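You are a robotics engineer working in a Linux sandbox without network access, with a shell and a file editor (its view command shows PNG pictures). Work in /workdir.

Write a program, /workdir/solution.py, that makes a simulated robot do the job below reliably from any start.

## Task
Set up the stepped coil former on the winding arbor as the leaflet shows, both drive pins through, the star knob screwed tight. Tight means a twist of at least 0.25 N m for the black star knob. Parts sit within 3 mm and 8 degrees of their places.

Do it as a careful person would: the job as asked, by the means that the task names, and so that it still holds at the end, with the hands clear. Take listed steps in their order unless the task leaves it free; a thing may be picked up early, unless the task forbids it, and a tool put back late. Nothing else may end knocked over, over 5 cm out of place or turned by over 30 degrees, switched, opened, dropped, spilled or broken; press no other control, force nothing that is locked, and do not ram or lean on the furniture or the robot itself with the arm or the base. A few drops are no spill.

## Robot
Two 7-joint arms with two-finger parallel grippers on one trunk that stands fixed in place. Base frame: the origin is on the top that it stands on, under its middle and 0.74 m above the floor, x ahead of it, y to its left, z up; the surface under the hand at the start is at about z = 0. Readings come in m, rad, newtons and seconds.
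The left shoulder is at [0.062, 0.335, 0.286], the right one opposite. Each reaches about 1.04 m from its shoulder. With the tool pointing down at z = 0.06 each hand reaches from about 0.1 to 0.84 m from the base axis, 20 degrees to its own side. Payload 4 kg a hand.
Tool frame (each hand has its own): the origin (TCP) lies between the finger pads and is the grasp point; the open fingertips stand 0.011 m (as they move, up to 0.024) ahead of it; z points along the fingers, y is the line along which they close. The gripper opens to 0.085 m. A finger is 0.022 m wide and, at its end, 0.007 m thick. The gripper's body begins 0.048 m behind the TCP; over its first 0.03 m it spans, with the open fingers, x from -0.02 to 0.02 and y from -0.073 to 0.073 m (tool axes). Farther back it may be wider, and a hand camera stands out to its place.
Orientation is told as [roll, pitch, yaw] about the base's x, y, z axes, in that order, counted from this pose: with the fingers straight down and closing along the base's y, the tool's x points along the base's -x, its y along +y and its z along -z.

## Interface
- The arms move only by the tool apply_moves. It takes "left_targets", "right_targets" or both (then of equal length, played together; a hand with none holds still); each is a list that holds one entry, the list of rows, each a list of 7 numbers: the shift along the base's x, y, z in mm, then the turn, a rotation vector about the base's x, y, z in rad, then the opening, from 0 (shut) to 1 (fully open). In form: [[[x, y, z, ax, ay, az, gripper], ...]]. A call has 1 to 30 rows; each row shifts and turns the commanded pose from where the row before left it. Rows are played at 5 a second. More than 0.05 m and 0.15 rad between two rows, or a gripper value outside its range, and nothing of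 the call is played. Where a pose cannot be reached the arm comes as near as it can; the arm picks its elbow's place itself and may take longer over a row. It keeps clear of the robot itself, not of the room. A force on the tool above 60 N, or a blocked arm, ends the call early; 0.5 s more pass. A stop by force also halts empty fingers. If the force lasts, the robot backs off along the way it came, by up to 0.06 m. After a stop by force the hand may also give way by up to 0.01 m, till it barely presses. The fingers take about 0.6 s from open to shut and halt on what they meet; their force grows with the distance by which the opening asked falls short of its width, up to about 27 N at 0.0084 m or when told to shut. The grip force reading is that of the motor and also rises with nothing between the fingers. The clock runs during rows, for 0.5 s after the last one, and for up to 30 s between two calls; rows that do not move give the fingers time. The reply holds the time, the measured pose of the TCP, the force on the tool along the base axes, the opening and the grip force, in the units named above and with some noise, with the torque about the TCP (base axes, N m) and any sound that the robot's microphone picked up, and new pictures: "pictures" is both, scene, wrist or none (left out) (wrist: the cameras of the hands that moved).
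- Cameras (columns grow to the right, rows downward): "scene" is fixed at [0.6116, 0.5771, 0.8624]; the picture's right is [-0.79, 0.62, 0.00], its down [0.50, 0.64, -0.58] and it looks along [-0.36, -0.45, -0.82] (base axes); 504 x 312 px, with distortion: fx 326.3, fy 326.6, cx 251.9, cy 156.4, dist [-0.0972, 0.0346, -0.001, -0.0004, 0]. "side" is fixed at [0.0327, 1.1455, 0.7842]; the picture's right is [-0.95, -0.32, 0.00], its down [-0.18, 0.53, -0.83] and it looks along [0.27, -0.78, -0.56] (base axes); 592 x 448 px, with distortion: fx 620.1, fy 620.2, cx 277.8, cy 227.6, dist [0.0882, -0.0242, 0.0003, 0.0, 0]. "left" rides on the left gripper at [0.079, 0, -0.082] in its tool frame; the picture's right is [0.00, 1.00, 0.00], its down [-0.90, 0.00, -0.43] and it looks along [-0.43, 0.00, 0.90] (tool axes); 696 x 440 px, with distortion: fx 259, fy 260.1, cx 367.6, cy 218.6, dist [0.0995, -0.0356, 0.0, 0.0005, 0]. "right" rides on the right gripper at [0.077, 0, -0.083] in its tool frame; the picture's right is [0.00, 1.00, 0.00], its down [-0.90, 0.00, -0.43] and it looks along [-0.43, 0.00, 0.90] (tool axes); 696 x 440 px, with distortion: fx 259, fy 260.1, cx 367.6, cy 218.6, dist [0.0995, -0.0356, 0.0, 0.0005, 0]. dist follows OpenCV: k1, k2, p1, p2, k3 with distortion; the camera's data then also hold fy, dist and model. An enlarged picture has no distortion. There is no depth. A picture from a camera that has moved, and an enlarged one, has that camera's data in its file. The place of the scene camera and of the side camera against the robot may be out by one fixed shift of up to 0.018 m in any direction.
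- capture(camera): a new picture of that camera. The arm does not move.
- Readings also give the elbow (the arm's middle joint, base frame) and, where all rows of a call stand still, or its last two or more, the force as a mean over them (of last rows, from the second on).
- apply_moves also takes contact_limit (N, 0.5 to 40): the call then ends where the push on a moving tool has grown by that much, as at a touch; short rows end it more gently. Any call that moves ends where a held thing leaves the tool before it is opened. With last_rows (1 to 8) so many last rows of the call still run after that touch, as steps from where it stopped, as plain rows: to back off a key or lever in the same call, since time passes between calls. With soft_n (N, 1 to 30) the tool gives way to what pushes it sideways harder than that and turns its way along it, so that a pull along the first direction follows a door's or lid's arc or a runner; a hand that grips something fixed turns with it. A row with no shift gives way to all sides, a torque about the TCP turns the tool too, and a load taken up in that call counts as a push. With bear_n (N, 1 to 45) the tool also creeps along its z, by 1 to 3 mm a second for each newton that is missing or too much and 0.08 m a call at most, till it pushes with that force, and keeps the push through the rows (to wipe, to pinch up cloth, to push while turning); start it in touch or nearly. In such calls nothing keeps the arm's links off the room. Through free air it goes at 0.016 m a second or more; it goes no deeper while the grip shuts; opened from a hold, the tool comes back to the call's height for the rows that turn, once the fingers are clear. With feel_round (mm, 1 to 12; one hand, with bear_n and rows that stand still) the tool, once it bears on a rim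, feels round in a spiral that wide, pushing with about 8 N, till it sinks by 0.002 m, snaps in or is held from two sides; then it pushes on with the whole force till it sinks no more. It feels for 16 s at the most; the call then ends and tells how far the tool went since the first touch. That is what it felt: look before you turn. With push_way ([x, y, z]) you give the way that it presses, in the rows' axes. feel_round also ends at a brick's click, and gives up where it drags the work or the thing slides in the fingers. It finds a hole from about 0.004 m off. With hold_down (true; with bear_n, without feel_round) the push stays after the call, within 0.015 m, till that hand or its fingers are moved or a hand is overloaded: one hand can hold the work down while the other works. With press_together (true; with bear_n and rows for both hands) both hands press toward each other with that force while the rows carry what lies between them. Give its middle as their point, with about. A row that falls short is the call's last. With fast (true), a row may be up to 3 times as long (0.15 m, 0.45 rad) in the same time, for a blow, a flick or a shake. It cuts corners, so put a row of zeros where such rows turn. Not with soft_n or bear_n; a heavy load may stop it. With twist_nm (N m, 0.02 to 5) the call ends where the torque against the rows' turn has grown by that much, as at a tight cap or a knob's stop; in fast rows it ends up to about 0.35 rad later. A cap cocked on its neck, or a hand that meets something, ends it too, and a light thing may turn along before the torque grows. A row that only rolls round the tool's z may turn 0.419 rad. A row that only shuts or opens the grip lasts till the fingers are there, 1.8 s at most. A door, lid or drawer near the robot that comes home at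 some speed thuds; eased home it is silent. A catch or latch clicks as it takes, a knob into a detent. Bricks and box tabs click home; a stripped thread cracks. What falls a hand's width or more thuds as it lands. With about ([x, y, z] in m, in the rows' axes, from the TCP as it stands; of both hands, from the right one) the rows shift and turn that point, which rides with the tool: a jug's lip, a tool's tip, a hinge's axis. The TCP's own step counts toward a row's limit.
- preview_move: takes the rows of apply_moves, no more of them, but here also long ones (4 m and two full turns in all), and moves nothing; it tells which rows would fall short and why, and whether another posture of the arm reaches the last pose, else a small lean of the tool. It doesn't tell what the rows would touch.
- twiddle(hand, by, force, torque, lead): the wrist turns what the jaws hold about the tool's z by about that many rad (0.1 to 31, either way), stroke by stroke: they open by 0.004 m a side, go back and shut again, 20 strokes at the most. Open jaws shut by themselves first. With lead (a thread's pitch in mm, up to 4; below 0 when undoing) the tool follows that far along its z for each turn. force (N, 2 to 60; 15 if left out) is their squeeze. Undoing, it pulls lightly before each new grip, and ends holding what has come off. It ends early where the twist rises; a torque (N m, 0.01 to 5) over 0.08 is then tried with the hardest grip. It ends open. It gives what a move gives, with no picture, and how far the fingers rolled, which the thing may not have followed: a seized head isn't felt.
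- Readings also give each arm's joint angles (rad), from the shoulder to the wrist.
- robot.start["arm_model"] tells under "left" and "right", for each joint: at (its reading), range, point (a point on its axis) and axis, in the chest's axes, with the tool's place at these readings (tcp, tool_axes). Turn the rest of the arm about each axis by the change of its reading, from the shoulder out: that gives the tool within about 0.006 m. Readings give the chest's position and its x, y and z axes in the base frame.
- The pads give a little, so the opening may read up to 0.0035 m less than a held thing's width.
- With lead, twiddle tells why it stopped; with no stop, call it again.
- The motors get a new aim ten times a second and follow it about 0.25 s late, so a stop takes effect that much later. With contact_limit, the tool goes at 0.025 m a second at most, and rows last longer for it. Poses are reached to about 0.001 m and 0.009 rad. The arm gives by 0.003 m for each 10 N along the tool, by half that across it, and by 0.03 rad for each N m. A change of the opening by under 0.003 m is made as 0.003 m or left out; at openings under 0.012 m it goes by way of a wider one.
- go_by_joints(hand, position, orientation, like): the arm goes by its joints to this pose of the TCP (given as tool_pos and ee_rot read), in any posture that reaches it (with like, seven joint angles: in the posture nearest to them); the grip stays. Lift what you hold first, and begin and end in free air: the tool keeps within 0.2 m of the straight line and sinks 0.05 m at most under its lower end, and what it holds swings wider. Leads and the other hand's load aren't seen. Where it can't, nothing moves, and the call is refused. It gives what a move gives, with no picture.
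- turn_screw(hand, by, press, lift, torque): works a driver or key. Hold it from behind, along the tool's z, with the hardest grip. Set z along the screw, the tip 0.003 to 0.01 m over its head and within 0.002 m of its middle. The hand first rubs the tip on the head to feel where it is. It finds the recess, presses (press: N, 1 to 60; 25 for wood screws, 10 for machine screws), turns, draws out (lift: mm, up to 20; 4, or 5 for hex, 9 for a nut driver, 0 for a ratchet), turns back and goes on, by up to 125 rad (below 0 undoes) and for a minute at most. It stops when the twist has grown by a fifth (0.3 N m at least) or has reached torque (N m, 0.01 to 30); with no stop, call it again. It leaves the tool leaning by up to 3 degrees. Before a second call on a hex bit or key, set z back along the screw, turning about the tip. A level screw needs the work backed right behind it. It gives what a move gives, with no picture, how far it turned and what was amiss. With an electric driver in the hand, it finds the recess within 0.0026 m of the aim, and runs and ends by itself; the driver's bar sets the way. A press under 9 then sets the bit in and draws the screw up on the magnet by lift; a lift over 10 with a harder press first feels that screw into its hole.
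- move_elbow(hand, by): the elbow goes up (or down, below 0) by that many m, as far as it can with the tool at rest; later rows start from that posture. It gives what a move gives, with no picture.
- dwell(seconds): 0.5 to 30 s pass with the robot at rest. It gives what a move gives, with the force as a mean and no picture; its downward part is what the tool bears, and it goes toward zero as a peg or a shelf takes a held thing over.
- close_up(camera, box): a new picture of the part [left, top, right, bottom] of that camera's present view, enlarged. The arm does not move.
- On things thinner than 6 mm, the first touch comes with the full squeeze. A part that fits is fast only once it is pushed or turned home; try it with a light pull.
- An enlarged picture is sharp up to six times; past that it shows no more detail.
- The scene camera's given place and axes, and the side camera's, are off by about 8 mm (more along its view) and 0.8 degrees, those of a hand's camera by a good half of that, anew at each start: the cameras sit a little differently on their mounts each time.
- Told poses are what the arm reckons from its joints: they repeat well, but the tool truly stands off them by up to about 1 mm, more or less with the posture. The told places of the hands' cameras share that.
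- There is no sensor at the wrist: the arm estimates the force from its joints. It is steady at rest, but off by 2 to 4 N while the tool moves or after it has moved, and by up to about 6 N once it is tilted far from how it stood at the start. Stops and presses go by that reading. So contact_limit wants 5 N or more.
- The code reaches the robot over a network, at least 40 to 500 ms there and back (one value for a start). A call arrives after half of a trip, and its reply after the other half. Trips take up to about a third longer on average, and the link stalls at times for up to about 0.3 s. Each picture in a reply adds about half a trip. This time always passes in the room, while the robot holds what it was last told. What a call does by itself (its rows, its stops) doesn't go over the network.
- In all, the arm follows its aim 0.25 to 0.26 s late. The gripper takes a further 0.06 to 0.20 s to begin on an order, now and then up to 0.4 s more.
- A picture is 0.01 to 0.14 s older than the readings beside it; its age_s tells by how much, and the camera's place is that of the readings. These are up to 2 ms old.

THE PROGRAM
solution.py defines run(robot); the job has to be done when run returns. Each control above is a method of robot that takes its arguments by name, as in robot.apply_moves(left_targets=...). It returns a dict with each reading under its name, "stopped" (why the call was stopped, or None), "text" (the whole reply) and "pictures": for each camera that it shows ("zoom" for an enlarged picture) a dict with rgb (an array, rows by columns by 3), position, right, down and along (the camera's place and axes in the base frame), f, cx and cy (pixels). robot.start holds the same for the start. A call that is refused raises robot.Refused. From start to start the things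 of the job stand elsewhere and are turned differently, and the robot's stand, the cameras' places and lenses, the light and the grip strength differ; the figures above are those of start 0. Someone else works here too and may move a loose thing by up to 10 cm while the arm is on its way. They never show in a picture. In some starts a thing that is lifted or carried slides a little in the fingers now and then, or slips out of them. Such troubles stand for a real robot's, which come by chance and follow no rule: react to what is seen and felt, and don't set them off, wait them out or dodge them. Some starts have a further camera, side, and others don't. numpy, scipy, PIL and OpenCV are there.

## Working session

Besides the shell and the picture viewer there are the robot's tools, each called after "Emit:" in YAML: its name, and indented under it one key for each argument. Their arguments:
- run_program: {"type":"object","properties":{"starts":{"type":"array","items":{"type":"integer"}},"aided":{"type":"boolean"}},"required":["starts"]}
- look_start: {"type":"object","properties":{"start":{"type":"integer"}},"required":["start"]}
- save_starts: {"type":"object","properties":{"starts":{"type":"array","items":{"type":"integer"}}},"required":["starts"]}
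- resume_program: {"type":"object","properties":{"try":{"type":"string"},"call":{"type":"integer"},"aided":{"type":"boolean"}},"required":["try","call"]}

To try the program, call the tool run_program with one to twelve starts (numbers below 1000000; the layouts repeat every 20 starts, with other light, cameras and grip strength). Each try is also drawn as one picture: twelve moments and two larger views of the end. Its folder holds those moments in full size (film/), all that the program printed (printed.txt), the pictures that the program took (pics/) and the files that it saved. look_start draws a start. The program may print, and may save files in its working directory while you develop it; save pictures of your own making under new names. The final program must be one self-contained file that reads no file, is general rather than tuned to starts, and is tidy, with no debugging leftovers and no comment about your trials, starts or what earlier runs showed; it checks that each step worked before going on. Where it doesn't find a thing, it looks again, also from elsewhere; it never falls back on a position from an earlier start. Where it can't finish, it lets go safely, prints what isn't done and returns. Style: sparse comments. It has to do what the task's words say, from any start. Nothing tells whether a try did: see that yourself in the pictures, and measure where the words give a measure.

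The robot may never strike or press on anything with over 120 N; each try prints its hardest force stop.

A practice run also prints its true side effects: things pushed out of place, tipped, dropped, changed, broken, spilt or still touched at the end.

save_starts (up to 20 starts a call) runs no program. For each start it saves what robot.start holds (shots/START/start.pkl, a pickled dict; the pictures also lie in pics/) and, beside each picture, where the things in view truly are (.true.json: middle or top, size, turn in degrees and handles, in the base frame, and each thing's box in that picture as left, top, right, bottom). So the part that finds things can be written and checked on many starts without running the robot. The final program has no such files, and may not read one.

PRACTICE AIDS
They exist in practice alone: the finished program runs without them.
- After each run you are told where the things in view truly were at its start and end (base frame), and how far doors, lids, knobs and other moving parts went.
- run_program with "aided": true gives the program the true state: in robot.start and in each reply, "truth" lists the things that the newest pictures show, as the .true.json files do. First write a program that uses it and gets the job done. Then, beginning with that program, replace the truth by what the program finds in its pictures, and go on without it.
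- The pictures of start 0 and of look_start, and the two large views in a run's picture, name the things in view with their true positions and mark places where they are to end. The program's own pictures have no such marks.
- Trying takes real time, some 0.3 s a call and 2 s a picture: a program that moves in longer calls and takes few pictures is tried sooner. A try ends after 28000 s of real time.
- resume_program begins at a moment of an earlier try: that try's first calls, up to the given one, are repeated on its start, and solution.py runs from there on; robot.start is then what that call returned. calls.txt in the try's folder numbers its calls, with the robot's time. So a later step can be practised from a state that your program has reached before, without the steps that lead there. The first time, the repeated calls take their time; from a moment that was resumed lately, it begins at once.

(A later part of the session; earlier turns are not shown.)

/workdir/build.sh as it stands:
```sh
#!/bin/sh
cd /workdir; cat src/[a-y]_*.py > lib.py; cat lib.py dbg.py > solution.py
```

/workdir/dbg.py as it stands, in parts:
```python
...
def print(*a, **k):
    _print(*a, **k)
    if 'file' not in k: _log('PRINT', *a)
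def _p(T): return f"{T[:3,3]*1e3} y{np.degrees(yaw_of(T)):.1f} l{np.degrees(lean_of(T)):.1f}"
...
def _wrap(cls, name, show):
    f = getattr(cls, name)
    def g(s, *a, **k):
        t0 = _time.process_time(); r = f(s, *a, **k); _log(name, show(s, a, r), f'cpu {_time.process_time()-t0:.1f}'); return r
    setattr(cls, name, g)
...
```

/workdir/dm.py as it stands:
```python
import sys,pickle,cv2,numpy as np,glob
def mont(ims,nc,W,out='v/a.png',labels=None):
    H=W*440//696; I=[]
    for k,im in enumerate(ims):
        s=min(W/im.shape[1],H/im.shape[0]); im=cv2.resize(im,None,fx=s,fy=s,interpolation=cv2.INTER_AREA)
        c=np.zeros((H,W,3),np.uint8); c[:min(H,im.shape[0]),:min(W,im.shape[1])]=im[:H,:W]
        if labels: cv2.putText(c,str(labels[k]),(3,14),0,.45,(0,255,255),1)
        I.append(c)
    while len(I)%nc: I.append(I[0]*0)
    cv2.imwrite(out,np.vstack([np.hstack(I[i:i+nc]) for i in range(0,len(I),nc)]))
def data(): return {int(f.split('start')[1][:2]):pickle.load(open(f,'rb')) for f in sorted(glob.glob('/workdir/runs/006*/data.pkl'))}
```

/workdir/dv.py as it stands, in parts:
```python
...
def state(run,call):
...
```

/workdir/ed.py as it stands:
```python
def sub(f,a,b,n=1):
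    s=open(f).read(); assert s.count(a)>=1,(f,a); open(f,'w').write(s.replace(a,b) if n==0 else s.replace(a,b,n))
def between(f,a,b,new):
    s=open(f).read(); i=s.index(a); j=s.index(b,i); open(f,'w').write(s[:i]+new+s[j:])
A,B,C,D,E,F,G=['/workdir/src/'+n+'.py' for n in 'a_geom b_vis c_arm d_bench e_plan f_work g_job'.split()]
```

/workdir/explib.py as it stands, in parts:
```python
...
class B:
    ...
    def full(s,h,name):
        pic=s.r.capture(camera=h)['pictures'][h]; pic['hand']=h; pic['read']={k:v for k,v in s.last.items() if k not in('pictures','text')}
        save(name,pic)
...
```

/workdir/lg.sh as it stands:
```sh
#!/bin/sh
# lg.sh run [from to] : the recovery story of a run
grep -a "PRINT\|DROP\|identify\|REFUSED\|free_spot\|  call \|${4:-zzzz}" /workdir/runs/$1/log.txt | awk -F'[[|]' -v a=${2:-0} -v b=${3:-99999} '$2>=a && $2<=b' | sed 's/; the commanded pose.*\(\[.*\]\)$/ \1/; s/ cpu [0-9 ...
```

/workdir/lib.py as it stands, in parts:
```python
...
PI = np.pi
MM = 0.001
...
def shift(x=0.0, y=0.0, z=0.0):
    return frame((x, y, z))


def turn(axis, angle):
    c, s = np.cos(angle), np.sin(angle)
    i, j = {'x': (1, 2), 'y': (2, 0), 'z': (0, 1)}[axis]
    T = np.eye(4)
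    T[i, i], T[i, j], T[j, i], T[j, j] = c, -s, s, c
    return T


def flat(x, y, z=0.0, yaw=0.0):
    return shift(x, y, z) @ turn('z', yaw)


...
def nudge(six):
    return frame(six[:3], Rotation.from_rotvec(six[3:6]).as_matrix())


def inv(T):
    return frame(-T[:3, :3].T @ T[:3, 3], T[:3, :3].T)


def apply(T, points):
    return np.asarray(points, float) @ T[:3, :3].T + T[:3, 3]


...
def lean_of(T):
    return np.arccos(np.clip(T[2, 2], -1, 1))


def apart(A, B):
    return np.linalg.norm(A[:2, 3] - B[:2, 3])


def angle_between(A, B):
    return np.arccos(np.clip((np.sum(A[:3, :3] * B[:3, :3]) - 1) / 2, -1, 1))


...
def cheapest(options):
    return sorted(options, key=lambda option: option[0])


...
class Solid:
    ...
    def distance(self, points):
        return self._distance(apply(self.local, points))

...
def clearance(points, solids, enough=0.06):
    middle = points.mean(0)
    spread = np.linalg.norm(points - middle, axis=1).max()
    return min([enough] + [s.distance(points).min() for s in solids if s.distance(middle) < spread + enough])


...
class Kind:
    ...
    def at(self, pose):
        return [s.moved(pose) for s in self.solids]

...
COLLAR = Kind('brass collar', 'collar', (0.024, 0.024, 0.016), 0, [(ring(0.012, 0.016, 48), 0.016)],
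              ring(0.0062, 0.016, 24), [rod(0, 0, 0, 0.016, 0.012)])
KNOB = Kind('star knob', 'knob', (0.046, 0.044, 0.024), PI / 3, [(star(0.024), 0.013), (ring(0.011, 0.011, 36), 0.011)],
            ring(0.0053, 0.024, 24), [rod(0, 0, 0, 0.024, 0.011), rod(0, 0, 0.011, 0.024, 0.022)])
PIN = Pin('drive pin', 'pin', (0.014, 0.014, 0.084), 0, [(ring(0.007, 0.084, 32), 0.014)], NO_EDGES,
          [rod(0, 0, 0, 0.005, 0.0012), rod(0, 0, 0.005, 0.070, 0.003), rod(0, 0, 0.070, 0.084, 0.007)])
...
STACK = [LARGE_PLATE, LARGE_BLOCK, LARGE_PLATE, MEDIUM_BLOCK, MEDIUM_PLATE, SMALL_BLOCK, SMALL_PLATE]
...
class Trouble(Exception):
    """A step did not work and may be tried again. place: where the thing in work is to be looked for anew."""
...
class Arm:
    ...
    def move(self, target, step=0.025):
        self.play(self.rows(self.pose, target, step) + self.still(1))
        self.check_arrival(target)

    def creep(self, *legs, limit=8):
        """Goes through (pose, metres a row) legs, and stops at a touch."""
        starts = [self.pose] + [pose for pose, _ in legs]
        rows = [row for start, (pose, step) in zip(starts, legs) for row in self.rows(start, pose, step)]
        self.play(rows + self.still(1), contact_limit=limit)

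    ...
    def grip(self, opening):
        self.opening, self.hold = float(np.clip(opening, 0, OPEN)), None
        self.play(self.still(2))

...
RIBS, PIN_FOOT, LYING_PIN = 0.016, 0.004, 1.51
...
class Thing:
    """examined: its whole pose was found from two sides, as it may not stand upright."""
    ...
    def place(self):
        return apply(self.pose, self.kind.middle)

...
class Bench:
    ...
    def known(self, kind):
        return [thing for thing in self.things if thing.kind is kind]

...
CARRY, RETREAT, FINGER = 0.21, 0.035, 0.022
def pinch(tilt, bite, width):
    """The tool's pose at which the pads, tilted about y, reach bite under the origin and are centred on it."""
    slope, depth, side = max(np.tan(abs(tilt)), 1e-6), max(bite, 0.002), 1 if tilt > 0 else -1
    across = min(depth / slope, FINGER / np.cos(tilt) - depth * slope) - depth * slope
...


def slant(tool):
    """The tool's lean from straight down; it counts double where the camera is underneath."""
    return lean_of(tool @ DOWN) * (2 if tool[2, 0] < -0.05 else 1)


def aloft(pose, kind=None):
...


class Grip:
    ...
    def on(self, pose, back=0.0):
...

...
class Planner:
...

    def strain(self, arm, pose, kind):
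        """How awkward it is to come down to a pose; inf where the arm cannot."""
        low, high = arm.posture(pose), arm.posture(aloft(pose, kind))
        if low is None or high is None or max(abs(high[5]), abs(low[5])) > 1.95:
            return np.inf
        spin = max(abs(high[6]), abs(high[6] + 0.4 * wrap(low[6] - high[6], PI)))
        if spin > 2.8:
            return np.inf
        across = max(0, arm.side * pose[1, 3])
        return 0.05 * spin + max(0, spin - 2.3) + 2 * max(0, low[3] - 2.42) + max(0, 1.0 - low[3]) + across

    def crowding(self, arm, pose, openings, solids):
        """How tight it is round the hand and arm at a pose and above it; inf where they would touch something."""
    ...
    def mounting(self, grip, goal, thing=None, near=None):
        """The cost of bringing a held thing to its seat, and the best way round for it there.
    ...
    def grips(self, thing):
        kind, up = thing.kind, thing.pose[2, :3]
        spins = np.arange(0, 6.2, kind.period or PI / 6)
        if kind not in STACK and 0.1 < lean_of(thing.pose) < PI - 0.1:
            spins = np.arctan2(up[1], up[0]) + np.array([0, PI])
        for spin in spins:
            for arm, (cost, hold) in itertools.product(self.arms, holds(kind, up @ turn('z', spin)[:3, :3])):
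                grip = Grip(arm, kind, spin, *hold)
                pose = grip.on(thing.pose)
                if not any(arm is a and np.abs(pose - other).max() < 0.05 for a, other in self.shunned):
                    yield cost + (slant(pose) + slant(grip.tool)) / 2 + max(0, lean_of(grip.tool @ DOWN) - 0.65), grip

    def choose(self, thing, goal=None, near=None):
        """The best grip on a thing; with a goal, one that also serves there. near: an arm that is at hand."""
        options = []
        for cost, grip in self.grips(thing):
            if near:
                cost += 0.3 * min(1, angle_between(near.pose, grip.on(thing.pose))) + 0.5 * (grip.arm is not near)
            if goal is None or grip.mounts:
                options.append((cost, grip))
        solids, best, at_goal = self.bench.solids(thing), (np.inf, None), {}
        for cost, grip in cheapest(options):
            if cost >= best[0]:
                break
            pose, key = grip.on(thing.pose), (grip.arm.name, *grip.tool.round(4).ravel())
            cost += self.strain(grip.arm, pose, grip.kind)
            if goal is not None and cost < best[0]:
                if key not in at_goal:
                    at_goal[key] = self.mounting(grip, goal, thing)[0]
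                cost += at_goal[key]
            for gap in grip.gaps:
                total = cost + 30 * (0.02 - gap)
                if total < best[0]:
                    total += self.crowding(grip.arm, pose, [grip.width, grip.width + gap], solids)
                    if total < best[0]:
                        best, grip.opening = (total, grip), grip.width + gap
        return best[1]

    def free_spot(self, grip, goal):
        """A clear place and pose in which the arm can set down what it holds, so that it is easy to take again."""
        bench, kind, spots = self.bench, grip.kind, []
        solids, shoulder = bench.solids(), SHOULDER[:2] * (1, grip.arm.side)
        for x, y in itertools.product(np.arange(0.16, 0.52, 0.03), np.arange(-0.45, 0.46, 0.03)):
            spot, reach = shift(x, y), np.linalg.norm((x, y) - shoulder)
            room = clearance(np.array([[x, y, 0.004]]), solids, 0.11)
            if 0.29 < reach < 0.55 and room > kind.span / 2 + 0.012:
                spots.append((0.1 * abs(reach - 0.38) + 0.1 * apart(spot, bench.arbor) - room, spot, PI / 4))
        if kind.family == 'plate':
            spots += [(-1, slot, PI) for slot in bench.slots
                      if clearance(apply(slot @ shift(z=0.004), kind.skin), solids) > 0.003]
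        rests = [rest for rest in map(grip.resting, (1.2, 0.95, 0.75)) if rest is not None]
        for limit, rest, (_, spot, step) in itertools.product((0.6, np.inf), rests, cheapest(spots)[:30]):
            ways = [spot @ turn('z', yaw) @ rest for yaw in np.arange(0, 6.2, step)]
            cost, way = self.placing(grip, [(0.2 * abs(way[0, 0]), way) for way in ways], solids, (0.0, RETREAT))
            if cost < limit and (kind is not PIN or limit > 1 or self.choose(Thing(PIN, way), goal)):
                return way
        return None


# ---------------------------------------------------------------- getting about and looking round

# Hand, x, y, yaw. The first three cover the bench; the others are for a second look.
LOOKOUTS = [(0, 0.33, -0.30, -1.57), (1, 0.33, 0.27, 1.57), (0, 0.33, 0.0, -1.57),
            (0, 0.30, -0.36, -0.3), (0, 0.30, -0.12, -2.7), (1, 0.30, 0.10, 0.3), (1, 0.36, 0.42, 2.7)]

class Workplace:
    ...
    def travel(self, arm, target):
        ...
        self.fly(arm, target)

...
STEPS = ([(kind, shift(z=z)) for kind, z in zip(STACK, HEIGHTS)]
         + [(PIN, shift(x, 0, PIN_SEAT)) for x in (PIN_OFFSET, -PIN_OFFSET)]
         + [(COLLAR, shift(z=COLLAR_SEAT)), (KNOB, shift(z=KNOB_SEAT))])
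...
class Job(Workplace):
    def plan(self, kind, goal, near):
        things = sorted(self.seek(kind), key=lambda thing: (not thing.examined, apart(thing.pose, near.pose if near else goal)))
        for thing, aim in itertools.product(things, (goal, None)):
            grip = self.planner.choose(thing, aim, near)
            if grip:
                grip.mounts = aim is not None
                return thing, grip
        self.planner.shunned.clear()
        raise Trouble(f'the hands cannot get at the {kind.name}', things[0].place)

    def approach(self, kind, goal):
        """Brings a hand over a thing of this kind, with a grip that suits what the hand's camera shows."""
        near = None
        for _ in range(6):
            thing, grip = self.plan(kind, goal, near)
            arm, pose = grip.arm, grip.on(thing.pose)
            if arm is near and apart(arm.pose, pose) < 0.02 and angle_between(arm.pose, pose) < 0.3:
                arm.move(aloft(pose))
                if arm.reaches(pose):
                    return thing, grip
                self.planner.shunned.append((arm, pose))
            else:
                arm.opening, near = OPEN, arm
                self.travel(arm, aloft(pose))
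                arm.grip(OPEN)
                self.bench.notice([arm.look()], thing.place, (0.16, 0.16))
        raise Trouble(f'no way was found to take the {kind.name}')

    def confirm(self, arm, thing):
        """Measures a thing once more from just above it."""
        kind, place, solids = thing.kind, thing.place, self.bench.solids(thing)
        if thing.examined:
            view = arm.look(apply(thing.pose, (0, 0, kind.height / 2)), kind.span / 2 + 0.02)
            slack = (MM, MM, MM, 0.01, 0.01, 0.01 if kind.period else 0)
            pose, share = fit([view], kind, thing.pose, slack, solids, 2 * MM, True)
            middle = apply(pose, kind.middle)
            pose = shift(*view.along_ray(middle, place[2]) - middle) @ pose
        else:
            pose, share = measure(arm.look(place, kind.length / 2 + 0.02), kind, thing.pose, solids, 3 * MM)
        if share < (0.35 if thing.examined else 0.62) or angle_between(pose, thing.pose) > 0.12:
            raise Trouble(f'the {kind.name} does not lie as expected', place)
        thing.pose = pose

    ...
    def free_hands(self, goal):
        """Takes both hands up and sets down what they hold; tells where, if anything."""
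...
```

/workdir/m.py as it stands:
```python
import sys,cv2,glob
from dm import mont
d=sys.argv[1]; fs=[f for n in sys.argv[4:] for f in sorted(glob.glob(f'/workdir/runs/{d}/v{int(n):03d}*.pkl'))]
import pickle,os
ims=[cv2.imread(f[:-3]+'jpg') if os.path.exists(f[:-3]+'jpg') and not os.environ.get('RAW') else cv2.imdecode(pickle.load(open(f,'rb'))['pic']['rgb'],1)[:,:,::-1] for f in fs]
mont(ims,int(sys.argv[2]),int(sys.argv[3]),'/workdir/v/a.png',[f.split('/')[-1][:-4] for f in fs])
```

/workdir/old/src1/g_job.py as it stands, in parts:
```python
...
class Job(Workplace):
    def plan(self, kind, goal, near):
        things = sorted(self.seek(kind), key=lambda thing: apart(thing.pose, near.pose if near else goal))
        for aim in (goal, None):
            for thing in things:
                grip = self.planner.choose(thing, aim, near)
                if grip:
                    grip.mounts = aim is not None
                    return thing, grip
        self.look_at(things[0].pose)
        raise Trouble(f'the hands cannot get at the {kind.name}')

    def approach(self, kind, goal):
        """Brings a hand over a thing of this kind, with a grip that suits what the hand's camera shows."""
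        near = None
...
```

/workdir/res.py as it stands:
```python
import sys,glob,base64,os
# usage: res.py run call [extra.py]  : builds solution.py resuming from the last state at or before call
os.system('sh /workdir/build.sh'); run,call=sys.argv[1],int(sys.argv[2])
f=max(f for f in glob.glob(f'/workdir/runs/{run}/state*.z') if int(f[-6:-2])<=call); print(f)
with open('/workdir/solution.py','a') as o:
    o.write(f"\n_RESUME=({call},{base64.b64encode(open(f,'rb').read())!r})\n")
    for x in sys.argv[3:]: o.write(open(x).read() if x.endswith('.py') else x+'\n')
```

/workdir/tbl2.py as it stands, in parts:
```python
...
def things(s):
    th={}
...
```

Emit:
run_program:
  starts: [100,107,119]

```text
start 100: the program ran to its end; ended at 944 s after 433 calls; force stops 0; side effects: none; picture: runs/027_start100/film.png
truly, at the start (base frame, m): large cheek plate middle [0.272, 0.289, 0.019], turned -98.0 degrees; large former block middle [0.396, -0.366, 0.007], turned 13.0 degrees; large cheek plate middle [0.382, 0.419, 0.019], turned -98.0 degrees; medium former block middle [0.459, 0.095, 0.007], turned 86.0 degrees; medium cheek plate middle [0.293, 0.432, 0.019], turned -98.0 degrees; small former block middle [0.098, -0.048, 0.007], turned 48.0 degrees; small cheek plate middle [0.361, 0.276, 0.019], turned -98.0 degrees; red-headed drive pin middle [0.4, -0.063, 0.046], turned -90.0 degrees; red-headed drive pin middle [0.4, -0.107, 0.046], turned -90.0 degrees; brass collar middle [0.18, 0.191, 0.008], turned 162.0 degrees; black star knob middle [0.074, -0.204, 0.012], turned 130.0 degrees; winding arbor middle [0.32, 0.09, 0.058], turned -90.0 degrees; coil former leaflet middle [0.608, 0.044, 0.133], turned -95.0 degrees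; small black-ended wire reel middle [0.66, 0.62, 0.04], turned -90.0 degrees; small blue-ended wire reel middle [0.645, 0.52, 0.031], turned -90.0 degrees; ribbed plywood board middle [0.327, 0.354, 0.008], turned -98.0 degrees
truly, at the end (base frame, m): large cheek plate middle [0.32, 0.09, 0.024], turned -90.0 degrees; large former block middle [0.32, 0.09, 0.034], turned 90.0 degrees; large cheek plate middle [0.32, 0.09, 0.043], turned 91.0 degrees; medium former block middle [0.32, 0.09, 0.053], turned 91.0 degrees; medium cheek plate middle [0.32, 0.09, 0.062], turned 90.0 degrees; small former block middle [0.32, 0.09, 0.072], turned -89.0 degrees; small cheek plate middle [0.32, 0.09, 0.081], turned -89.0 degrees; red-headed drive pin middle [0.32, 0.111, 0.056], turned -120.0 degrees; red-headed drive pin middle [0.32, 0.069, 0.056], turned -29.0 degrees; brass collar middle [0.32, 0.089, 0.092], turned 163.0 degrees; black star knob middle [0.32, 0.09, 0.112], turned 2.0 degrees
Trying again: the medium former block does not lie as expected.
The coil former is set up and the knob is tight.

start 107: the program ran to its end; ended at 888 s after 437 calls; force stops 0; side effects: none; picture: runs/027_start107/film.png
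truly, at the start (base frame, m): large cheek plate middle [0.306, 0.156, 0.019], turned -98.0 degrees; large former block middle [0.36, -0.309, 0.007], turned 132.0 degrees; large cheek plate middle [0.414, 0.287, 0.019], turned -98.0 degrees; medium former block middle [0.164, -0.049, 0.007], turned 30.0 degrees; medium cheek plate middle [0.325, 0.299, 0.019], turned -98.0 degrees; small former block middle [0.249, -0.194, 0.007], turned -148.0 degrees; small cheek plate middle [0.395, 0.144, 0.019], turned -98.0 degrees; red-headed drive pin middle [0.4, -0.163, 0.046], turned -90.0 degrees; red-headed drive pin middle [0.4, -0.207, 0.046], turned -90.0 degrees; brass collar middle [0.125, -0.24, 0.008], turned 166.0 degrees; black star knob middle [0.489, -0.319, 0.012], turned -101.0 degrees; ribbed plywood board middle [0.36, 0.222, 0.008], turned -98.0 degrees; coil former leaflet middle [0.601, 0.085, 0.133], turned -88.0 degrees; winding arbor middle [0.32, -0.01, 0.058], turned -90.0 degrees; small blue-ended wire reel middle [0.645, 0.42, 0.031], turned -90.0 degrees; small black-ended wire reel middle [0.66, 0.52, 0.04], turned -90.0 degrees
truly, at the end (base frame, m): large cheek plate middle [0.32, -0.01, 0.024], turned -90.0 degrees; large former block middle [0.32, -0.01, 0.034], turned -90.0 degrees; large cheek plate middle [0.32, -0.01, 0.043], turned 90.0 degrees; medium former block middle [0.32, -0.01, 0.053], turned -90.0 degrees; medium cheek plate middle [0.32, -0.01, 0.062], turned 90.0 degrees; small former block middle [0.32, -0.01, 0.072], turned -90.0 degrees; small cheek plate middle [0.32, -0.01, 0.081], turned -89.0 degrees; red-headed drive pin middle [0.32, 0.011, 0.056], turned -26.0 degrees; red-headed drive pin middle [0.32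, -0.031, 0.056], turned -31.0 degrees; brass collar middle [0.32, -0.01, 0.092], turned 76.0 degrees; black star knob middle [0.32, -0.01, 0.112], turned -17.0 degrees
Trying again: the medium former block does not lie as expected.
The coil former is set up and the knob is tight.

start 119: the program ran to its end; ended at 1098 s after 293 calls; force stops 0; side effects: none; picture: runs/027_start119/film.png
truly, at the start (base frame, m): large cheek plate middle [0.245, 0.139, 0.019], turned -93.0 degrees; large former block middle [0.508, -0.438, 0.007], turned -152.0 degrees; large cheek plate middle [0.341, 0.279, 0.019], turned -93.0 degrees; medium former block middle [0.086, -0.115, 0.007], turned -63.0 degrees; medium cheek plate middle [0.251, 0.283, 0.019], turned -93.0 degrees; small former block middle [0.156, -0.401, 0.007], turned -88.0 degrees; small cheek plate middle [0.335, 0.135, 0.019], turned -93.0 degrees; red-headed drive pin middle [0.401, -0.213, 0.046], turned -90.0 degrees; red-headed drive pin middle [0.4, -0.257, 0.046], turned -90.0 degrees; brass collar middle [0.249, -0.211, 0.008], turned 127.0 degrees; black star knob middle [0.319, -0.35, 0.012], turned -138.0 degrees; coil former leaflet middle [0.606, -0.082, 0.133], turned -88.0 degrees; winding arbor middle [0.32, -0.06, 0.058], turned -90.0 degrees; ribbed plywood board middle [0.293, 0.209, 0.008], turned -93.0 degrees; small blue-ended wire reel middle [0.645, 0.37, 0.031], turned -90.0 degrees
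truly, at the end (base frame, m): large cheek plate middle [0.299, 0.017, 0.009], turned -152.0 degrees; large former block middle [0.32, -0.06, 0.034], turned -89.0 degrees; large cheek plate middle [0.32, -0.06, 0.025], turned -90.0 degrees; medium former block middle [0.086, -0.115, 0.007], turned -63.0 degrees; medium cheek plate middle [0.251, 0.283, 0.019], turned -93.0 degrees; small former block middle [0.156, -0.401, 0.007], turned -88.0 degrees; small cheek plate middle [0.335, 0.135, 0.019], turned -93.0 degrees; red-headed drive pin middle [0.401, -0.213, 0.046], turned -90.0 degrees; red-headed drive pin middle [0.4, -0.257, 0.046], turned -90.0 degrees; brass collar middle [0.249, -0.211, 0.008], turned 127.0 degrees; black star knob middle [0.319, -0.35, 0.012], turned -138.0 degrees
Trying again: the large cheek plate slipped out of the fingers.
Trying again: the large cheek plate slipped out of the fingers.
Trying again: the large cheek plate does not lie as expected.
Trying again: the hands cannot get at the large cheek plate.
Trying again: the hands cannot get at the large cheek plate.
Trying again: the hands cannot get at the large cheek plate.
Trying again: the hands cannot get at the large cheek plate.
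Trying again: the hands cannot get at the large cheek plate.
Trying again: the hands cannot get at the large cheek plate.
Trying again: the hands cannot get at the large cheek plate.
Trying again: the hands cannot get at the large cheek plate.
Trying again: the hands cannot get at the large cheek plate.
Trying again: the hands cannot get at the large cheek plate.
Trying again: the hands cannot get at the large cheek plate.
Trying again: the hands cannot get at the large cheek plate.
Trying again: the hands cannot get at the large cheek plate.
Trying again: the hands cannot get at the large cheek plate.
Trying again: the hands cannot get at the large cheek plate.
Trying again: the hands cannot get at the large cheek plate.
Not done: the large cheek plate could not be put on.
```

```bash
cd /workdir; sh lg.sh 027_start119 0 175 "plan \|look\|fit " | tail -52
```

```text
[65|181] call go_by_joints stopped (right hand): the held thing left the tool ['heard: thud']
[66|183] Trying again: the large cheek plate slipped out of the fingers.
[69|191] look v017_locate right
[69|191] plan large cheek plate [298.3 16.6 1.9] y28.5 l4.7 right spin 3.1 tilt 0.42 tip [ -6.6 -17.1 5.7] w 21.8 gap 5 mounts False
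[72|223] look v018_approach right
[72|223] plan large cheek plate [299.3 17.1 0. ] y27.7 l0.0 right spin 3.1 tilt 0.42 tip [ -6.6 -17.1 5.7] w 21.8 gap 5 mounts False
[76|246] look v019_confirm right
[76|246] fit measure large cheek plate 1.00 d [ 0.2 -0.3 6.5] [-11.9 -0.1 0.3] -> [299.6 17. 6.5] y28.0 l11.9 
[76|246] Trying again: the large cheek plate does not lie as expected.
[80|255] look v020_locate right
[83|259] look v021 right
[86|268] look v022 right
[86|268] identify large cheek plate [300. 17. 5.] [0.0, np.float64(0.01), np.float64(0.022)] ['v021', 'v022'] ('[299.2 16.4 6.3] y28.0 l12.7', '')
[86|268] plan large cheek plate [341.1 280.2 16. ] y87.7 l0.0 left spin 0.0 tilt 0.42 tip [-1.3 0. 5.5] w 56.0 gap 20 mounts True
[90|306] look v023_approach left
[90|306] plan large cheek plate [341.4 278.3 16. ] y87.3 l0.0 left spin 0.0 tilt 0.42 tip [-1.3 0. 5.5] w 56.0 gap 20 mounts True
[94|336] look v024_confirm left
[94|336] fit measure large cheek plate 0.89 d [ 0.1 0.1 -0. ] [0.1 0. 0.2] -> [341.3 278.4 16. ] y87.5 l0.1 
[94|336] fit measure large cheek plate 0.89 d [-0. 0. 0.] [0. 0. 0.] -> [341.3 278.4 16. ] y87.5 l0.0 
[101|349] look v025_sight_arbor left
[102|349] look v026_check_load left
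[102|349] fit fit_in_hand large cheek plate 0.87 d [ 0.7 -0.5 -0.2] [-0.2 0. 0.2] -> [319.6 70.9 134.7] y90.1 l0.2 
[102|349] fit sight_arbor winding arbor 0.95 d [-0.1 0. 0.3] [0. 0. 0.] -> [320.4 -60.7 0.3] y90.0 l0.0 
[105|352] look v027_check_load left
[105|352] fit fit_in_hand large cheek plate 0.91 d [-0. -0. -0.] [ 0.1 -0.2 -0. ] -> [320.3 -61.6 120.9] y90.1 l0.4 
[119|374] look v028_is_seated left
[119|374] fit is_seated large cheek plate 0.91 d [-0.2 0.2 -0.4] [-0.2 0.1 -0.2] -> [320.2 -60.9 21.9] y89.8 l0.2 
[120|376] plan large former block [ 507.7 -437.4 0. ] y28.1 l0.0 right spin 3.1 tilt 0.33 tip [3. 0. 5.6] w 42.0 gap 20 mounts True
[124|388] look v029_approach right
[124|388] plan large former block [ 509.1 -437.6 0. ] y28.0 l0.0 right spin 3.1 tilt 0.33 tip [3. 0. 5.6] w 42.0 gap 20 mounts True
[128|393] look v030_confirm right
[128|393] fit measure large former block 1.00 d [-0.3 -0.3 0.2] [-0.2 -0.2 0. ] -> [ 509. -438.1 0.2] y28.0 l0.3 
[128|393] fit measure large former block 1.00 d [-0. 0. 0.] [0. 0. 0.] -> [ 508.9 -438.1 0. ] y28.0 l0.0 
[138|408] look v031_sight_arbor right
[139|408] look v032_check_load right
[139|408] fit fit_in_hand large former block 0.99 d [1.3 0. 0. ] [ 0. -0. 0.2] -> [ 320.9 -172.6 135.2] y-89.9 l0.2 
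[139|408] fit sight_arbor winding arbor 0.91 d [ 1.2 0.2 -0.3] [0. 0. 0.] -> [320.2 -59.5 -0. ] y90.0 l0.0 
[142|412] look v033_check_load right
[142|412] fit fit_in_hand large former block 0.91 d [ 0. -0. 0.] [0. 0.1 0. ] -> [321. -59.3 119.8] y-89.9 l0.1 
[156|432] look v034_is_seated right
[156|432] fit is_seated large former block 0.93 d [0.1 0. 0.3] [-0.2 0.2 0.5] -> [320.3 -59.6 27.3] y-89.5 l0.2 
[157|434] Trying again: the hands cannot get at the large cheek plate.
[160|456] look v035_locate right
[163|460] look v036 right
[166|469] look v037 right
[166|469] identify large cheek plate [299. 19. 5.] [0.0, np.float64(0.027), np.float64(0.041)] ['v036', 'v037'] ('[299. 16.6 6.3] y27.9 l12.8', '')
[166|469] Trying again: the hands cannot get at the large cheek plate.
[169|499] look v038_locate right
[172|503] look v039 right
[175|512] look v040 right
[175|512] identify large cheek plate [299. 19. 5.] [0.0, np.float64(0.027), np.float64(0.041)] ['v039', 'v040'] ('[299.3 16.6 6.5] y27.9 l13.1', '')
[175|512] Trying again: the hands cannot get at the large cheek plate.
```

View /workdir/runs/027_start119/film.png

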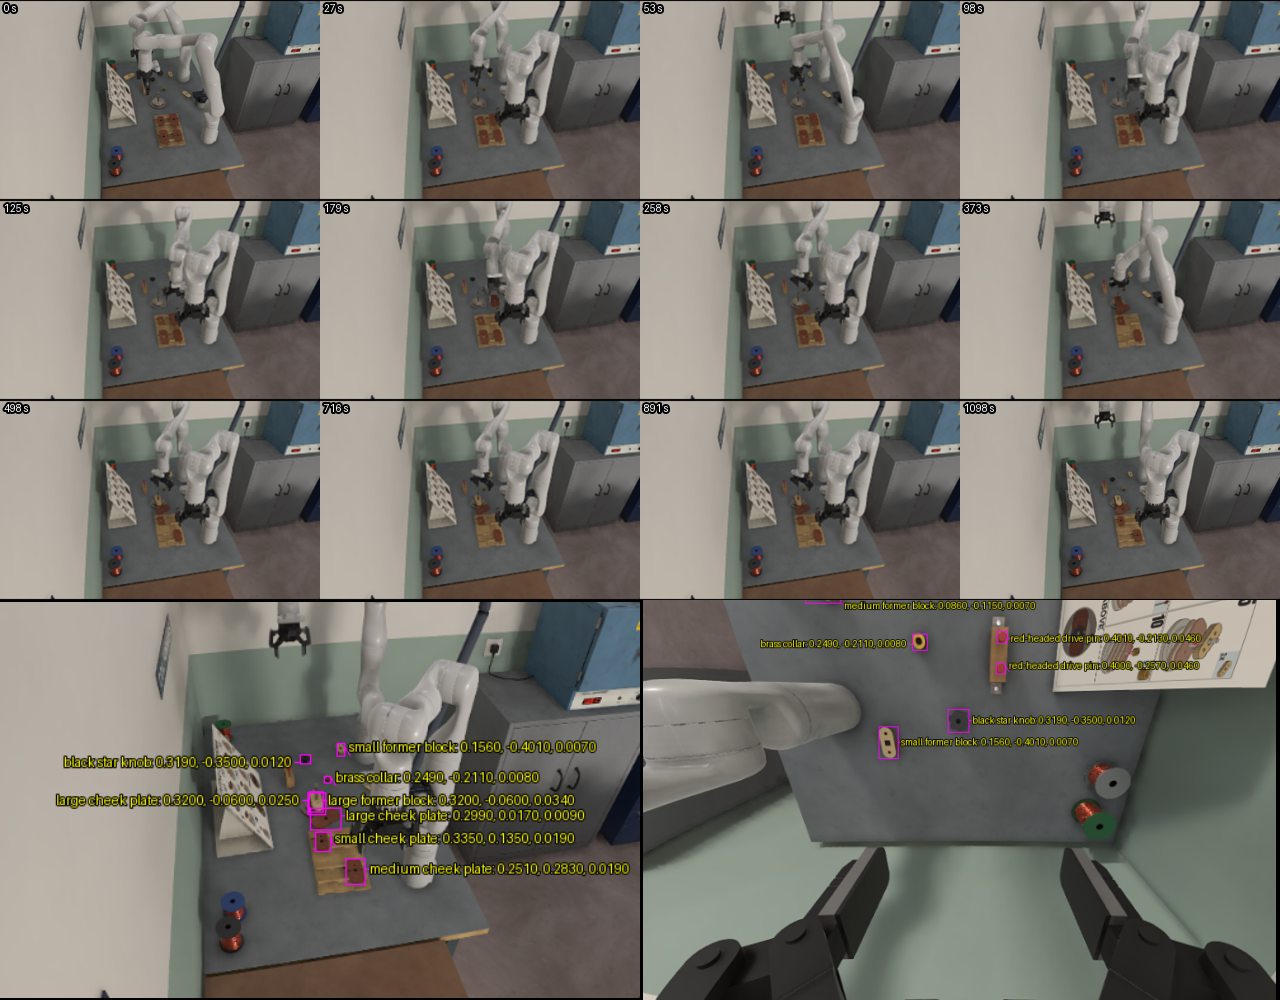

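```bash
cd /workdir; sh lg.sh 027_start119 0 66 "plan \|look\|fit " | tail -28; python m.py 027_start119 3 600 19 21 22 35 36 37
```

```text
[20|54] look v007_calibrate left
[20|54] fit spot_arbor winding arbor 0.90 d [ 0. -0.6 1.9] [-0.3 -0.1 0. ] -> [323.4 -59.5 -4.1] y0.0 l0.3 
[20|54] fit spot_arbor winding arbor 0.99 d [-0. -0. 0.] [-0. 0. 0.6] -> [323.4 -59.5 -4.1] y90.0 l0.3 
[22|59] look v008_calibrate left
[22|59] fit spot_arbor winding arbor 0.77 d [-0.2 -0.7 1.9] [ 0. -0.3 0. ] -> [320.2 -57.6 -4.1] y-0.0 l0.3 
[22|59] fit spot_arbor winding arbor 0.93 d [-0. -0. 0.] [-0. 0. 0.6] -> [320.2 -57.6 -4.1] y90.0 l0.3 
[24|64] look v009_calibrate left
[24|64] fit spot_arbor winding arbor 0.87 d [-0. -0.1 1.9] [ 0.2 -0. 0. ] -> [317.4 -60. -4.1] y-0.0 l0.2 
[24|64] fit spot_arbor winding arbor 0.96 d [0. 0. 0.] [-0. -0. 0.7] -> [317.4 -60. -4.1] y90.1 l0.2 
[25|77] plan large cheek plate [245.6 138.6 16. ] y87.7 l0.0 right spin 3.1 tilt 0.52 tip [-8.4 0. 6.5] w 56.0 gap 20 mounts True
[29|98] look v010_approach right
[29|98] plan large cheek plate [244.7 140.5 16. ] y87.6 l0.0 right spin 3.1 tilt 0.52 tip [-8.4 0. 6.5] w 56.0 gap 20 mounts True
[33|108] look v011_confirm right
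[33|108] fit measure large cheek plate 0.81 d [-0.7 -0.3 0.1] [-0.2 -0. -0.2] -> [244.9 139.8 16.1] y87.4 l0.2 
[33|108] fit measure large cheek plate 0.81 d [ 0. -0. 0.] [0. 0. 0.] -> [244.9 139.8 16. ] y87.4 l0.0 
[40|118] call apply_moves stopped in row 8 (right hand): the held thing left the tool ['heard: thud']
[41|120] Trying again: the large cheek plate slipped out of the fingers.
[44|125] look v012_locate right
[47|129] look v013 right
[50|138] look v014 right
[50|138] identify large cheek plate [247. 132. 5.] [0.0, np.float64(0.008), np.float64(0.016)] ['v013', 'v014'] ('[246.5 135.4 16. ] y88.8 l0.0', '')
[50|138] plan large cheek plate [246.5 135.4 16. ] y88.8 l0.0 right spin 3.1 tilt 0.52 tip [-8.4 0. 6.5] w 56.0 gap 20 mounts True
[53|159] look v015_approach right
[53|159] plan large cheek plate [246.5 135.4 16. ] y88.8 l0.0 right spin 3.1 tilt 0.52 tip [-8.4 0. 6.5] w 56.0 gap 20 mounts True
[57|168] look v016_confirm right
[57|168] fit confirm large cheek plate 0.79 d [0.7 0.2 0.1] [-0. -0.1 0. ] -> [246.3 136. 16.1] y88.8 l0.1 
[65|181] call go_by_joints stopped (right hand): the held thing left the tool ['heard: thud']
[66|183] Trying again: the large cheek plate slipped out of the fingers.
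```

View /workdir/v/a.png

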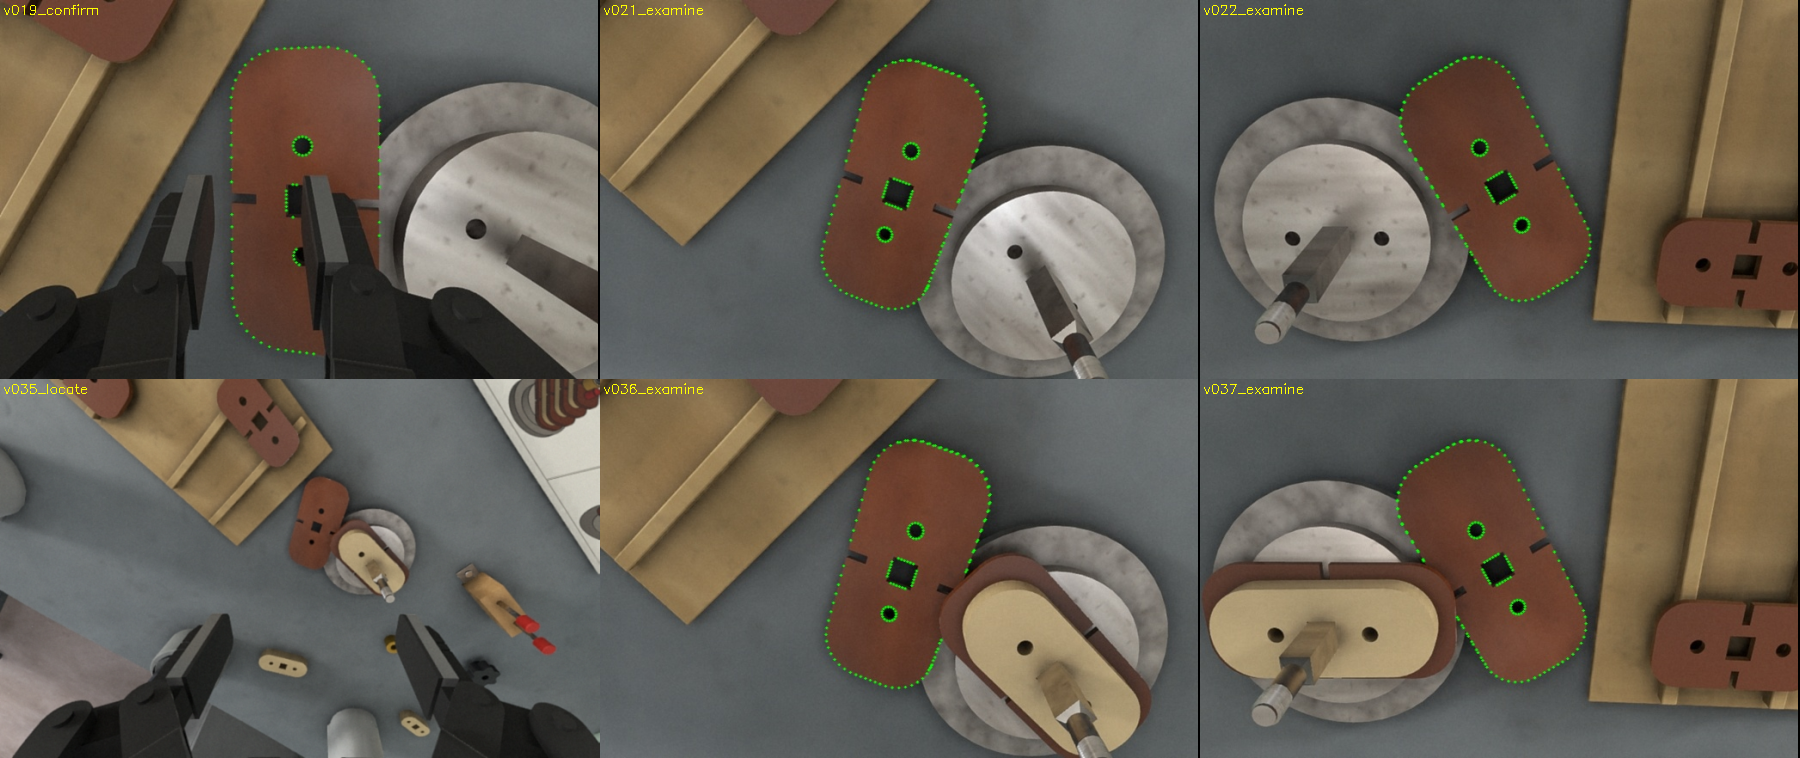

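```bash
cd /workdir; cat > /tmp/e5.py <<'EOF'
import sys; sys.path.insert(0,'/workdir')
from ed import *
sub(E,"""                if not any(arm is a and np.abs(pose - other).max() < 0.05 for a, other in self.shunned):
""","""                if not self.shuns(arm, pose):
""")
sub(E,"""    def strain(self""","""    def shuns(self, arm, pose):
        return any(arm is a and np.abs(pose - other).max() < 0.05 for a, other in self.shunned)

    def strain(self""")
between(E,"            pose, key = grip.on(thing.pose), (grip.arm.name","    def free_spot",'''            pose, key = grip.on(thing.pose), (grip.arm.name, *grip.tool.round(4).ravel())
            cost += self.strain(grip.arm, pose, grip.kind)
            for gap in grip.gaps:
                total = cost + 30 * (0.02 - gap)
                if total + at_goal.get(key, 0) < best[0]:
                    total += self.crowding(grip.arm, pose, [grip.width, grip.width + gap], solids)
                    if goal is not None and total < best[0] and key not in at_goal:
                        at_goal[key] = self.mounting(grip, goal, thing)[0]
                    if total + at_goal.get(key, 0) < best[0]:
                        best, grip.opening = (total + at_goal.get(key, 0), grip), grip.width + gap
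        return best[1]

    def slides(self, thing, solids):
        """Straight ways along which a thing can slide. Each is a cost, the places behind it for a fingertip, and a shift."""
        skin = np.vstack([s.skin(0.004) for s in thing.kind.at(thing.pose)])
        deepest = min(0, clearance(skin, solids)) - 0.0015
        for heading in np.arange(0, 6.2, PI / 12):
            line = flat(*thing.place[:2], 0, heading)
            behind = apply(inv(line), skin)
            behind = behind[np.abs(behind[:, 1]) < FINGER / 2]
            rear = behind[:, 0].min()
            foot = behind[behind[:, 0] < rear + 0.004, 2].min()
            tips = [line @ shift(rear - 0.015, 0, z) for z in {0.0015, max(0.0015, foot - 0.003), max(0, foot) + 0.0018}]
            for far in np.arange(0.015, 0.14, 0.015):
                moved = skin + far * line[:3, 0]
                x, y, _ = moved.mean(0)
                if clearance(moved, solids, 0.002) < deepest or x < min(0.12, thing.place[0]) or abs(y) > max(0.5, abs(thing.place[1])):
                    break
                shadow = moved[::3] * (1, 1, 0) + (0, 0, 0.004)
                room = np.min([np.full(len(shadow), 0.04)] + [s.distance(shadow) for s in solids], 0)
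                yield 3 * far + 30 * (0.08 - room.min() - room.mean()), tips, shift(*(far + 0.007) * line[:3, 0])

    def shove(self, thing):
        """A way to push a thing out into the open with shut fingers: an arm, and its first and last pose."""
        solids, options, best, at_start = self.bench.solids(thing), [], (np.inf, None), {}
        for cost, tips, step in self.slides(thing, solids):
            for tip, arm, yaw, tilt in itertools.product(tips, self.arms, (PI / 2, -PI / 2), (0, 0.24, 0.5, 0.7, -0.3, -0.6)):
                start = tip @ turn('z', yaw) @ pinch(tilt, 0, 0)
                options.append((cost + slant(start) / 2 + 20 * tip[2, 3], arm, start, step))
        for cost, arm, start, step in cheapest(options):
            if cost >= best[0]:
                break
            key = (arm.name, *start.round(4).ravel())
            if key not in at_start:
                at_start[key] = np.inf if self.shuns(arm, start) else self.strain(arm, start, None)
                if at_start[key] < np.inf:
                    at_start[key] += self.crowding(arm, start, [0], self.bench.solids())
            cost += at_start[key]
            for part in (1, 0.5, 0.25, 0.75):
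                if cost < best[0]:
                    pose = shift(*part * step[:3, 3]) @ start
                    cost += (self.strain(arm, pose, None) + self.crowding(arm, pose, [0], solids)) / 4
            best = cheapest([best, (cost, (arm, start, step @ start))])[0]
        return best[1]

''')
between(G,"        for thing, aim in itertools.product(things","        self.planner.shunned.clear()",'''        for thing in things:
            for aim in (goal, None):
                if grip := self.planner.choose(thing, aim, near):
                    grip.mounts = aim is not None
                    return thing, grip
            if not thing.examined:
                raise Trouble(f'the {kind.name} needs a closer look', thing.place)
            if way := self.planner.shove(thing):
                raise Trouble(f'the {kind.name} had to be pushed clear', self.push(thing, *way))
''')
sub(G,"    def approach(self",'''    def push(self, thing, arm, start, end):
        """Pushes a thing along with shut fingers, and tells where to."""
        self.planner.shunned.append((arm, start))
        self.travel(arm, aloft(start))
        arm.grip(0)
        arm.move(shift(z=0.03) @ start)
        arm.creep((start, 0.004))
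        if arm.pose[2, 3] < start[2, 3] + 0.002:
            arm.creep((shift(z=MM * bool(arm.stopped)) @ end, 0.004))
        way = (arm.pose - start)[:3, 3] * (1, 1, 0)
        arm.move(shift(*-0.05 * way) @ shift(z=0.003) @ arm.pose)
        self.bench.things.remove(thing)
        return thing.place + 0.9 * way

    def approach(self''')
sub(G,"""        if share < (0.35 if thing.examined else 0.62) or angle_between(pose, thing.pose) > 0.12:
""","""        changed = angle_between(pose, thing.pose) > 0.12 or abs(lean_of(pose) - lean_of(thing.pose)) > 0.06
        if share < (0.35 if thing.examined else 0.62) or changed:
""")
EOF
python /tmp/e5.py; sh build.sh; cat > t23.py <<'EOF'
# Monte Carlo: computed resting poses of fallen things -> is there a grip, or a shove that leads to one?
from dv import *
import sys,time,os
from scipy.optimize import minimize
from multiprocessing import Pool
RUNS=sorted({f.split('/')[-2] for f in glob.glob('/workdir/runs/02[3-9]*/state002*.z')+glob.glob('/workdir/runs/019*/state002*.z')})
def heights(P,solids):
    h=np.zeros(len(P))
    for s in solids:
        if lean_of(s.pose)<.1 and s.distance(np.r_[P[:,:2].mean(0),s.pose[2,3]+s.size[2]])<.1:
            top=s.pose[2,3]+s.size[2]; h=np.where(s.distance(np.column_stack([P[:,:2],np.full(len(P),top-1e-4)]))<0,np.maximum(h,top),h)
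    return h
def rest(kind,x,y,base,solids):
    skin=np.vstack([s.skin(.003) for s in kind.solids])-kind.middle
    def f(a):
        T=shift(x,y)@nudge(np.r_[0,0,0,a,0])@base; P=apply(T,skin); return (heights(P,solids)-P[:,2]).max()
    a=np.zeros(2)
    for st in (.15,.05): a=minimize(f,a,method='Nelder-Mead',options=dict(initial_simplex=a+st*np.array([[.6,0],[-.4,.6],[-.4,-.6]]),xatol=.003,fatol=5e-5)).x
    return shift(x,y,f(a))@nudge(np.r_[0,0,0,a,0])@base@shift(*-kind.middle),np.linalg.norm(a)
def case(seed):
    rng=np.random.default_rng(seed)
    while True:
        run=RUNS[rng.integers(len(RUNS))]; job=state(run,29); b=job.bench
        if 'board_votes' not in vars(b) or not b.slots: continue
        k=int(rng.integers(11))
        for kind,seat in STEPS[:k]:
            if b.known(kind): b.things.remove(b.known(kind)[0])
            b.mounted.append((kind,seat))
        kind,seat=STEPS[k]
        if not b.known(kind): continue
        t=b.known(kind)[0]; b.things.remove(t); f=rng.random()**.7
        x,y=t.place[:2]*(1-f)+b.arbor[:2,3]*f+rng.normal(0,.05,2)
        base=turn('z',rng.random()*6.28)
        if kind is PIN: base=base@turn('y',LYING_PIN)
        elif kind is KNOB: base=base@turn('y',rng.choice([0,PI,PI,2.2]))
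        elif kind is COLLAR: base=base@turn('y',rng.choice([0,PI/2]))
        elif kind.family=='block' and rng.random()<.1: base=base@turn('x',PI/2)
        pose,a=rest(kind,x,y,base,b.solids())
        if a>(.7 if kind in STACK or kind is PIN else .05) or apply(pose,kind.skin)[:,2].min()>.03 or clearance(apply(pose,kind.skin),b.solids())<-.002 or x<.03: continue
        return job,Thing(kind,pose,np.inf,True),b.arbor@seat,base,run
def one(seed):
    job,t,goal,base,run=case(seed); b=job.bench; pl=job.planner; kind=t.kind; t0=time.process_time(); log=[]
    head=f'{seed} {run} {kind.name} r{apart(shift(*t.place),b.arbor)*1e3:.0f} z{t.place[2]*1e3:.0f} l{np.degrees(lean_of(t.pose)):.0f}'
    for i in range(4):
        b.things.append(t); g=pl.choose(t,None)
        if g: log.append('grip'); break
        w=pl.shove(t)
        if not w: log.append('STUCK'); break
        d=(w[2]-w[1])[:3,3]; log.append(f'shove{np.linalg.norm(d)*1e3:.0f}'); pl.shunned.append(w[:2]); b.things.remove(t)
        t=Thing(kind,rest(kind,*(t.place+d*(1-.007/np.linalg.norm(d)))[:2],base,b.solids())[0],np.inf,True)
    return head+' '+' '.join(log)+f' cpu {time.process_time()-t0:.0f}'
if __name__=='__main__':
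    print(RUNS)
    with Pool(2) as p:
        for r in p.imap(one,eval(sys.argv[1])): print(r,flush=True)
EOF
time OMP_NUM_THREADS=1 timeout 560 python t23.py 'range(240)' > mc1.txt; wc -l mc1.txt; head -1 mc1.txt; grep -v "l[0-9]* grip" mc1.txt | tail -n +2
```

```text
241 mc1.txt
['019_start26', '019_start28', '019_start29', '023_start42', '023_start43', '025_start43', '025_start44', '025_start45', '027_start100', '027_start107', '027_start119']
12 025_start44 large cheek plate r64 z20 l39 shove97 grip cpu 10
21 023_start42 drive pin r71 z8 l102 shove142 grip cpu 10
56 023_start43 drive pin r217 z7 l90 shove67 grip cpu 4
81 023_start43 large cheek plate r77 z9 l14 shove142 grip cpu 6
205 025_start43 brass collar r155 z8 l0 STUCK cpu 7
real	5m18.400s
user	10m30.682s
sys	0m0.507s
```

```bash
cd /workdir; python - <<'EOF'
from ed import *
sub(E,"""        options = []
        for cost, grip in self.grips(thing):
""","""        solids, options, best, at_goal = self.bench.solids(thing), [], (np.inf, None), {}
        depths = [clearance(apply(shift(z=z) @ thing.pose, thing.kind.skin), solids, 0) for z in (0, 0.008, 0.016, 0.03)]
        if thing.examined and min(depths) < depths[0] - 0.002:
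            return None
        for cost, grip in self.grips(thing):
""")
sub(E,"""        solids, best, at_goal = self.bench.solids(thing), (np.inf, None), {}
""","")
sub(E,"""The best grip on a thing; with a goal, one that also serves there. near: an arm that is at hand.""","""The best grip on a thing that nothing overhangs; with a goal, one that also serves there.
        near: an arm that is at hand.""")
EOF
cat >> dbg.py <<'EOF'
_wrap(Planner, 'shove', lambda s, a, r: r and f"{r[0].name} {_p(r[1])} by {(r[2]-r[1])[:3,3]*1e3}")
EOF
cat > x_stop.py <<'EOF'
_do0 = Job.do_step
def _do(s, *a):
    _do0(s, *a); _S['left'] = _S.get('left', globals().get('_STEPS', 1)) - 1
    if _S['left'] <= 0: s.free_hands(None); raise SystemExit
Job.do_step = _do
EOF
python res.py 027_start119 157 x_stop.py; cat > t24.py <<'EOF'
from t23 import *
job,t,goal,base,run=case(205); b=job.bench; print(t.place*1e3)
for s in b.solids():
    if s.distance(t.place)<.06: print('%.0f'%(s.distance(t.place)*1e3),s.pose[:3,3]*1e3,s.size)
EOF
python t24.py
```

```text
/workdir/runs/027_start119/state0157.z
[ 429.68 -219.61    8.02]
19 [504.91  14.19 -29.51] (0.14, 0.44, 0.297)
23 [ 401.04 -285.      0.  ] (0.092, 0.032, 0.04)
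15 [ 401.04 -285.      0.  ] (0.128, 0.026, 0.006)
```

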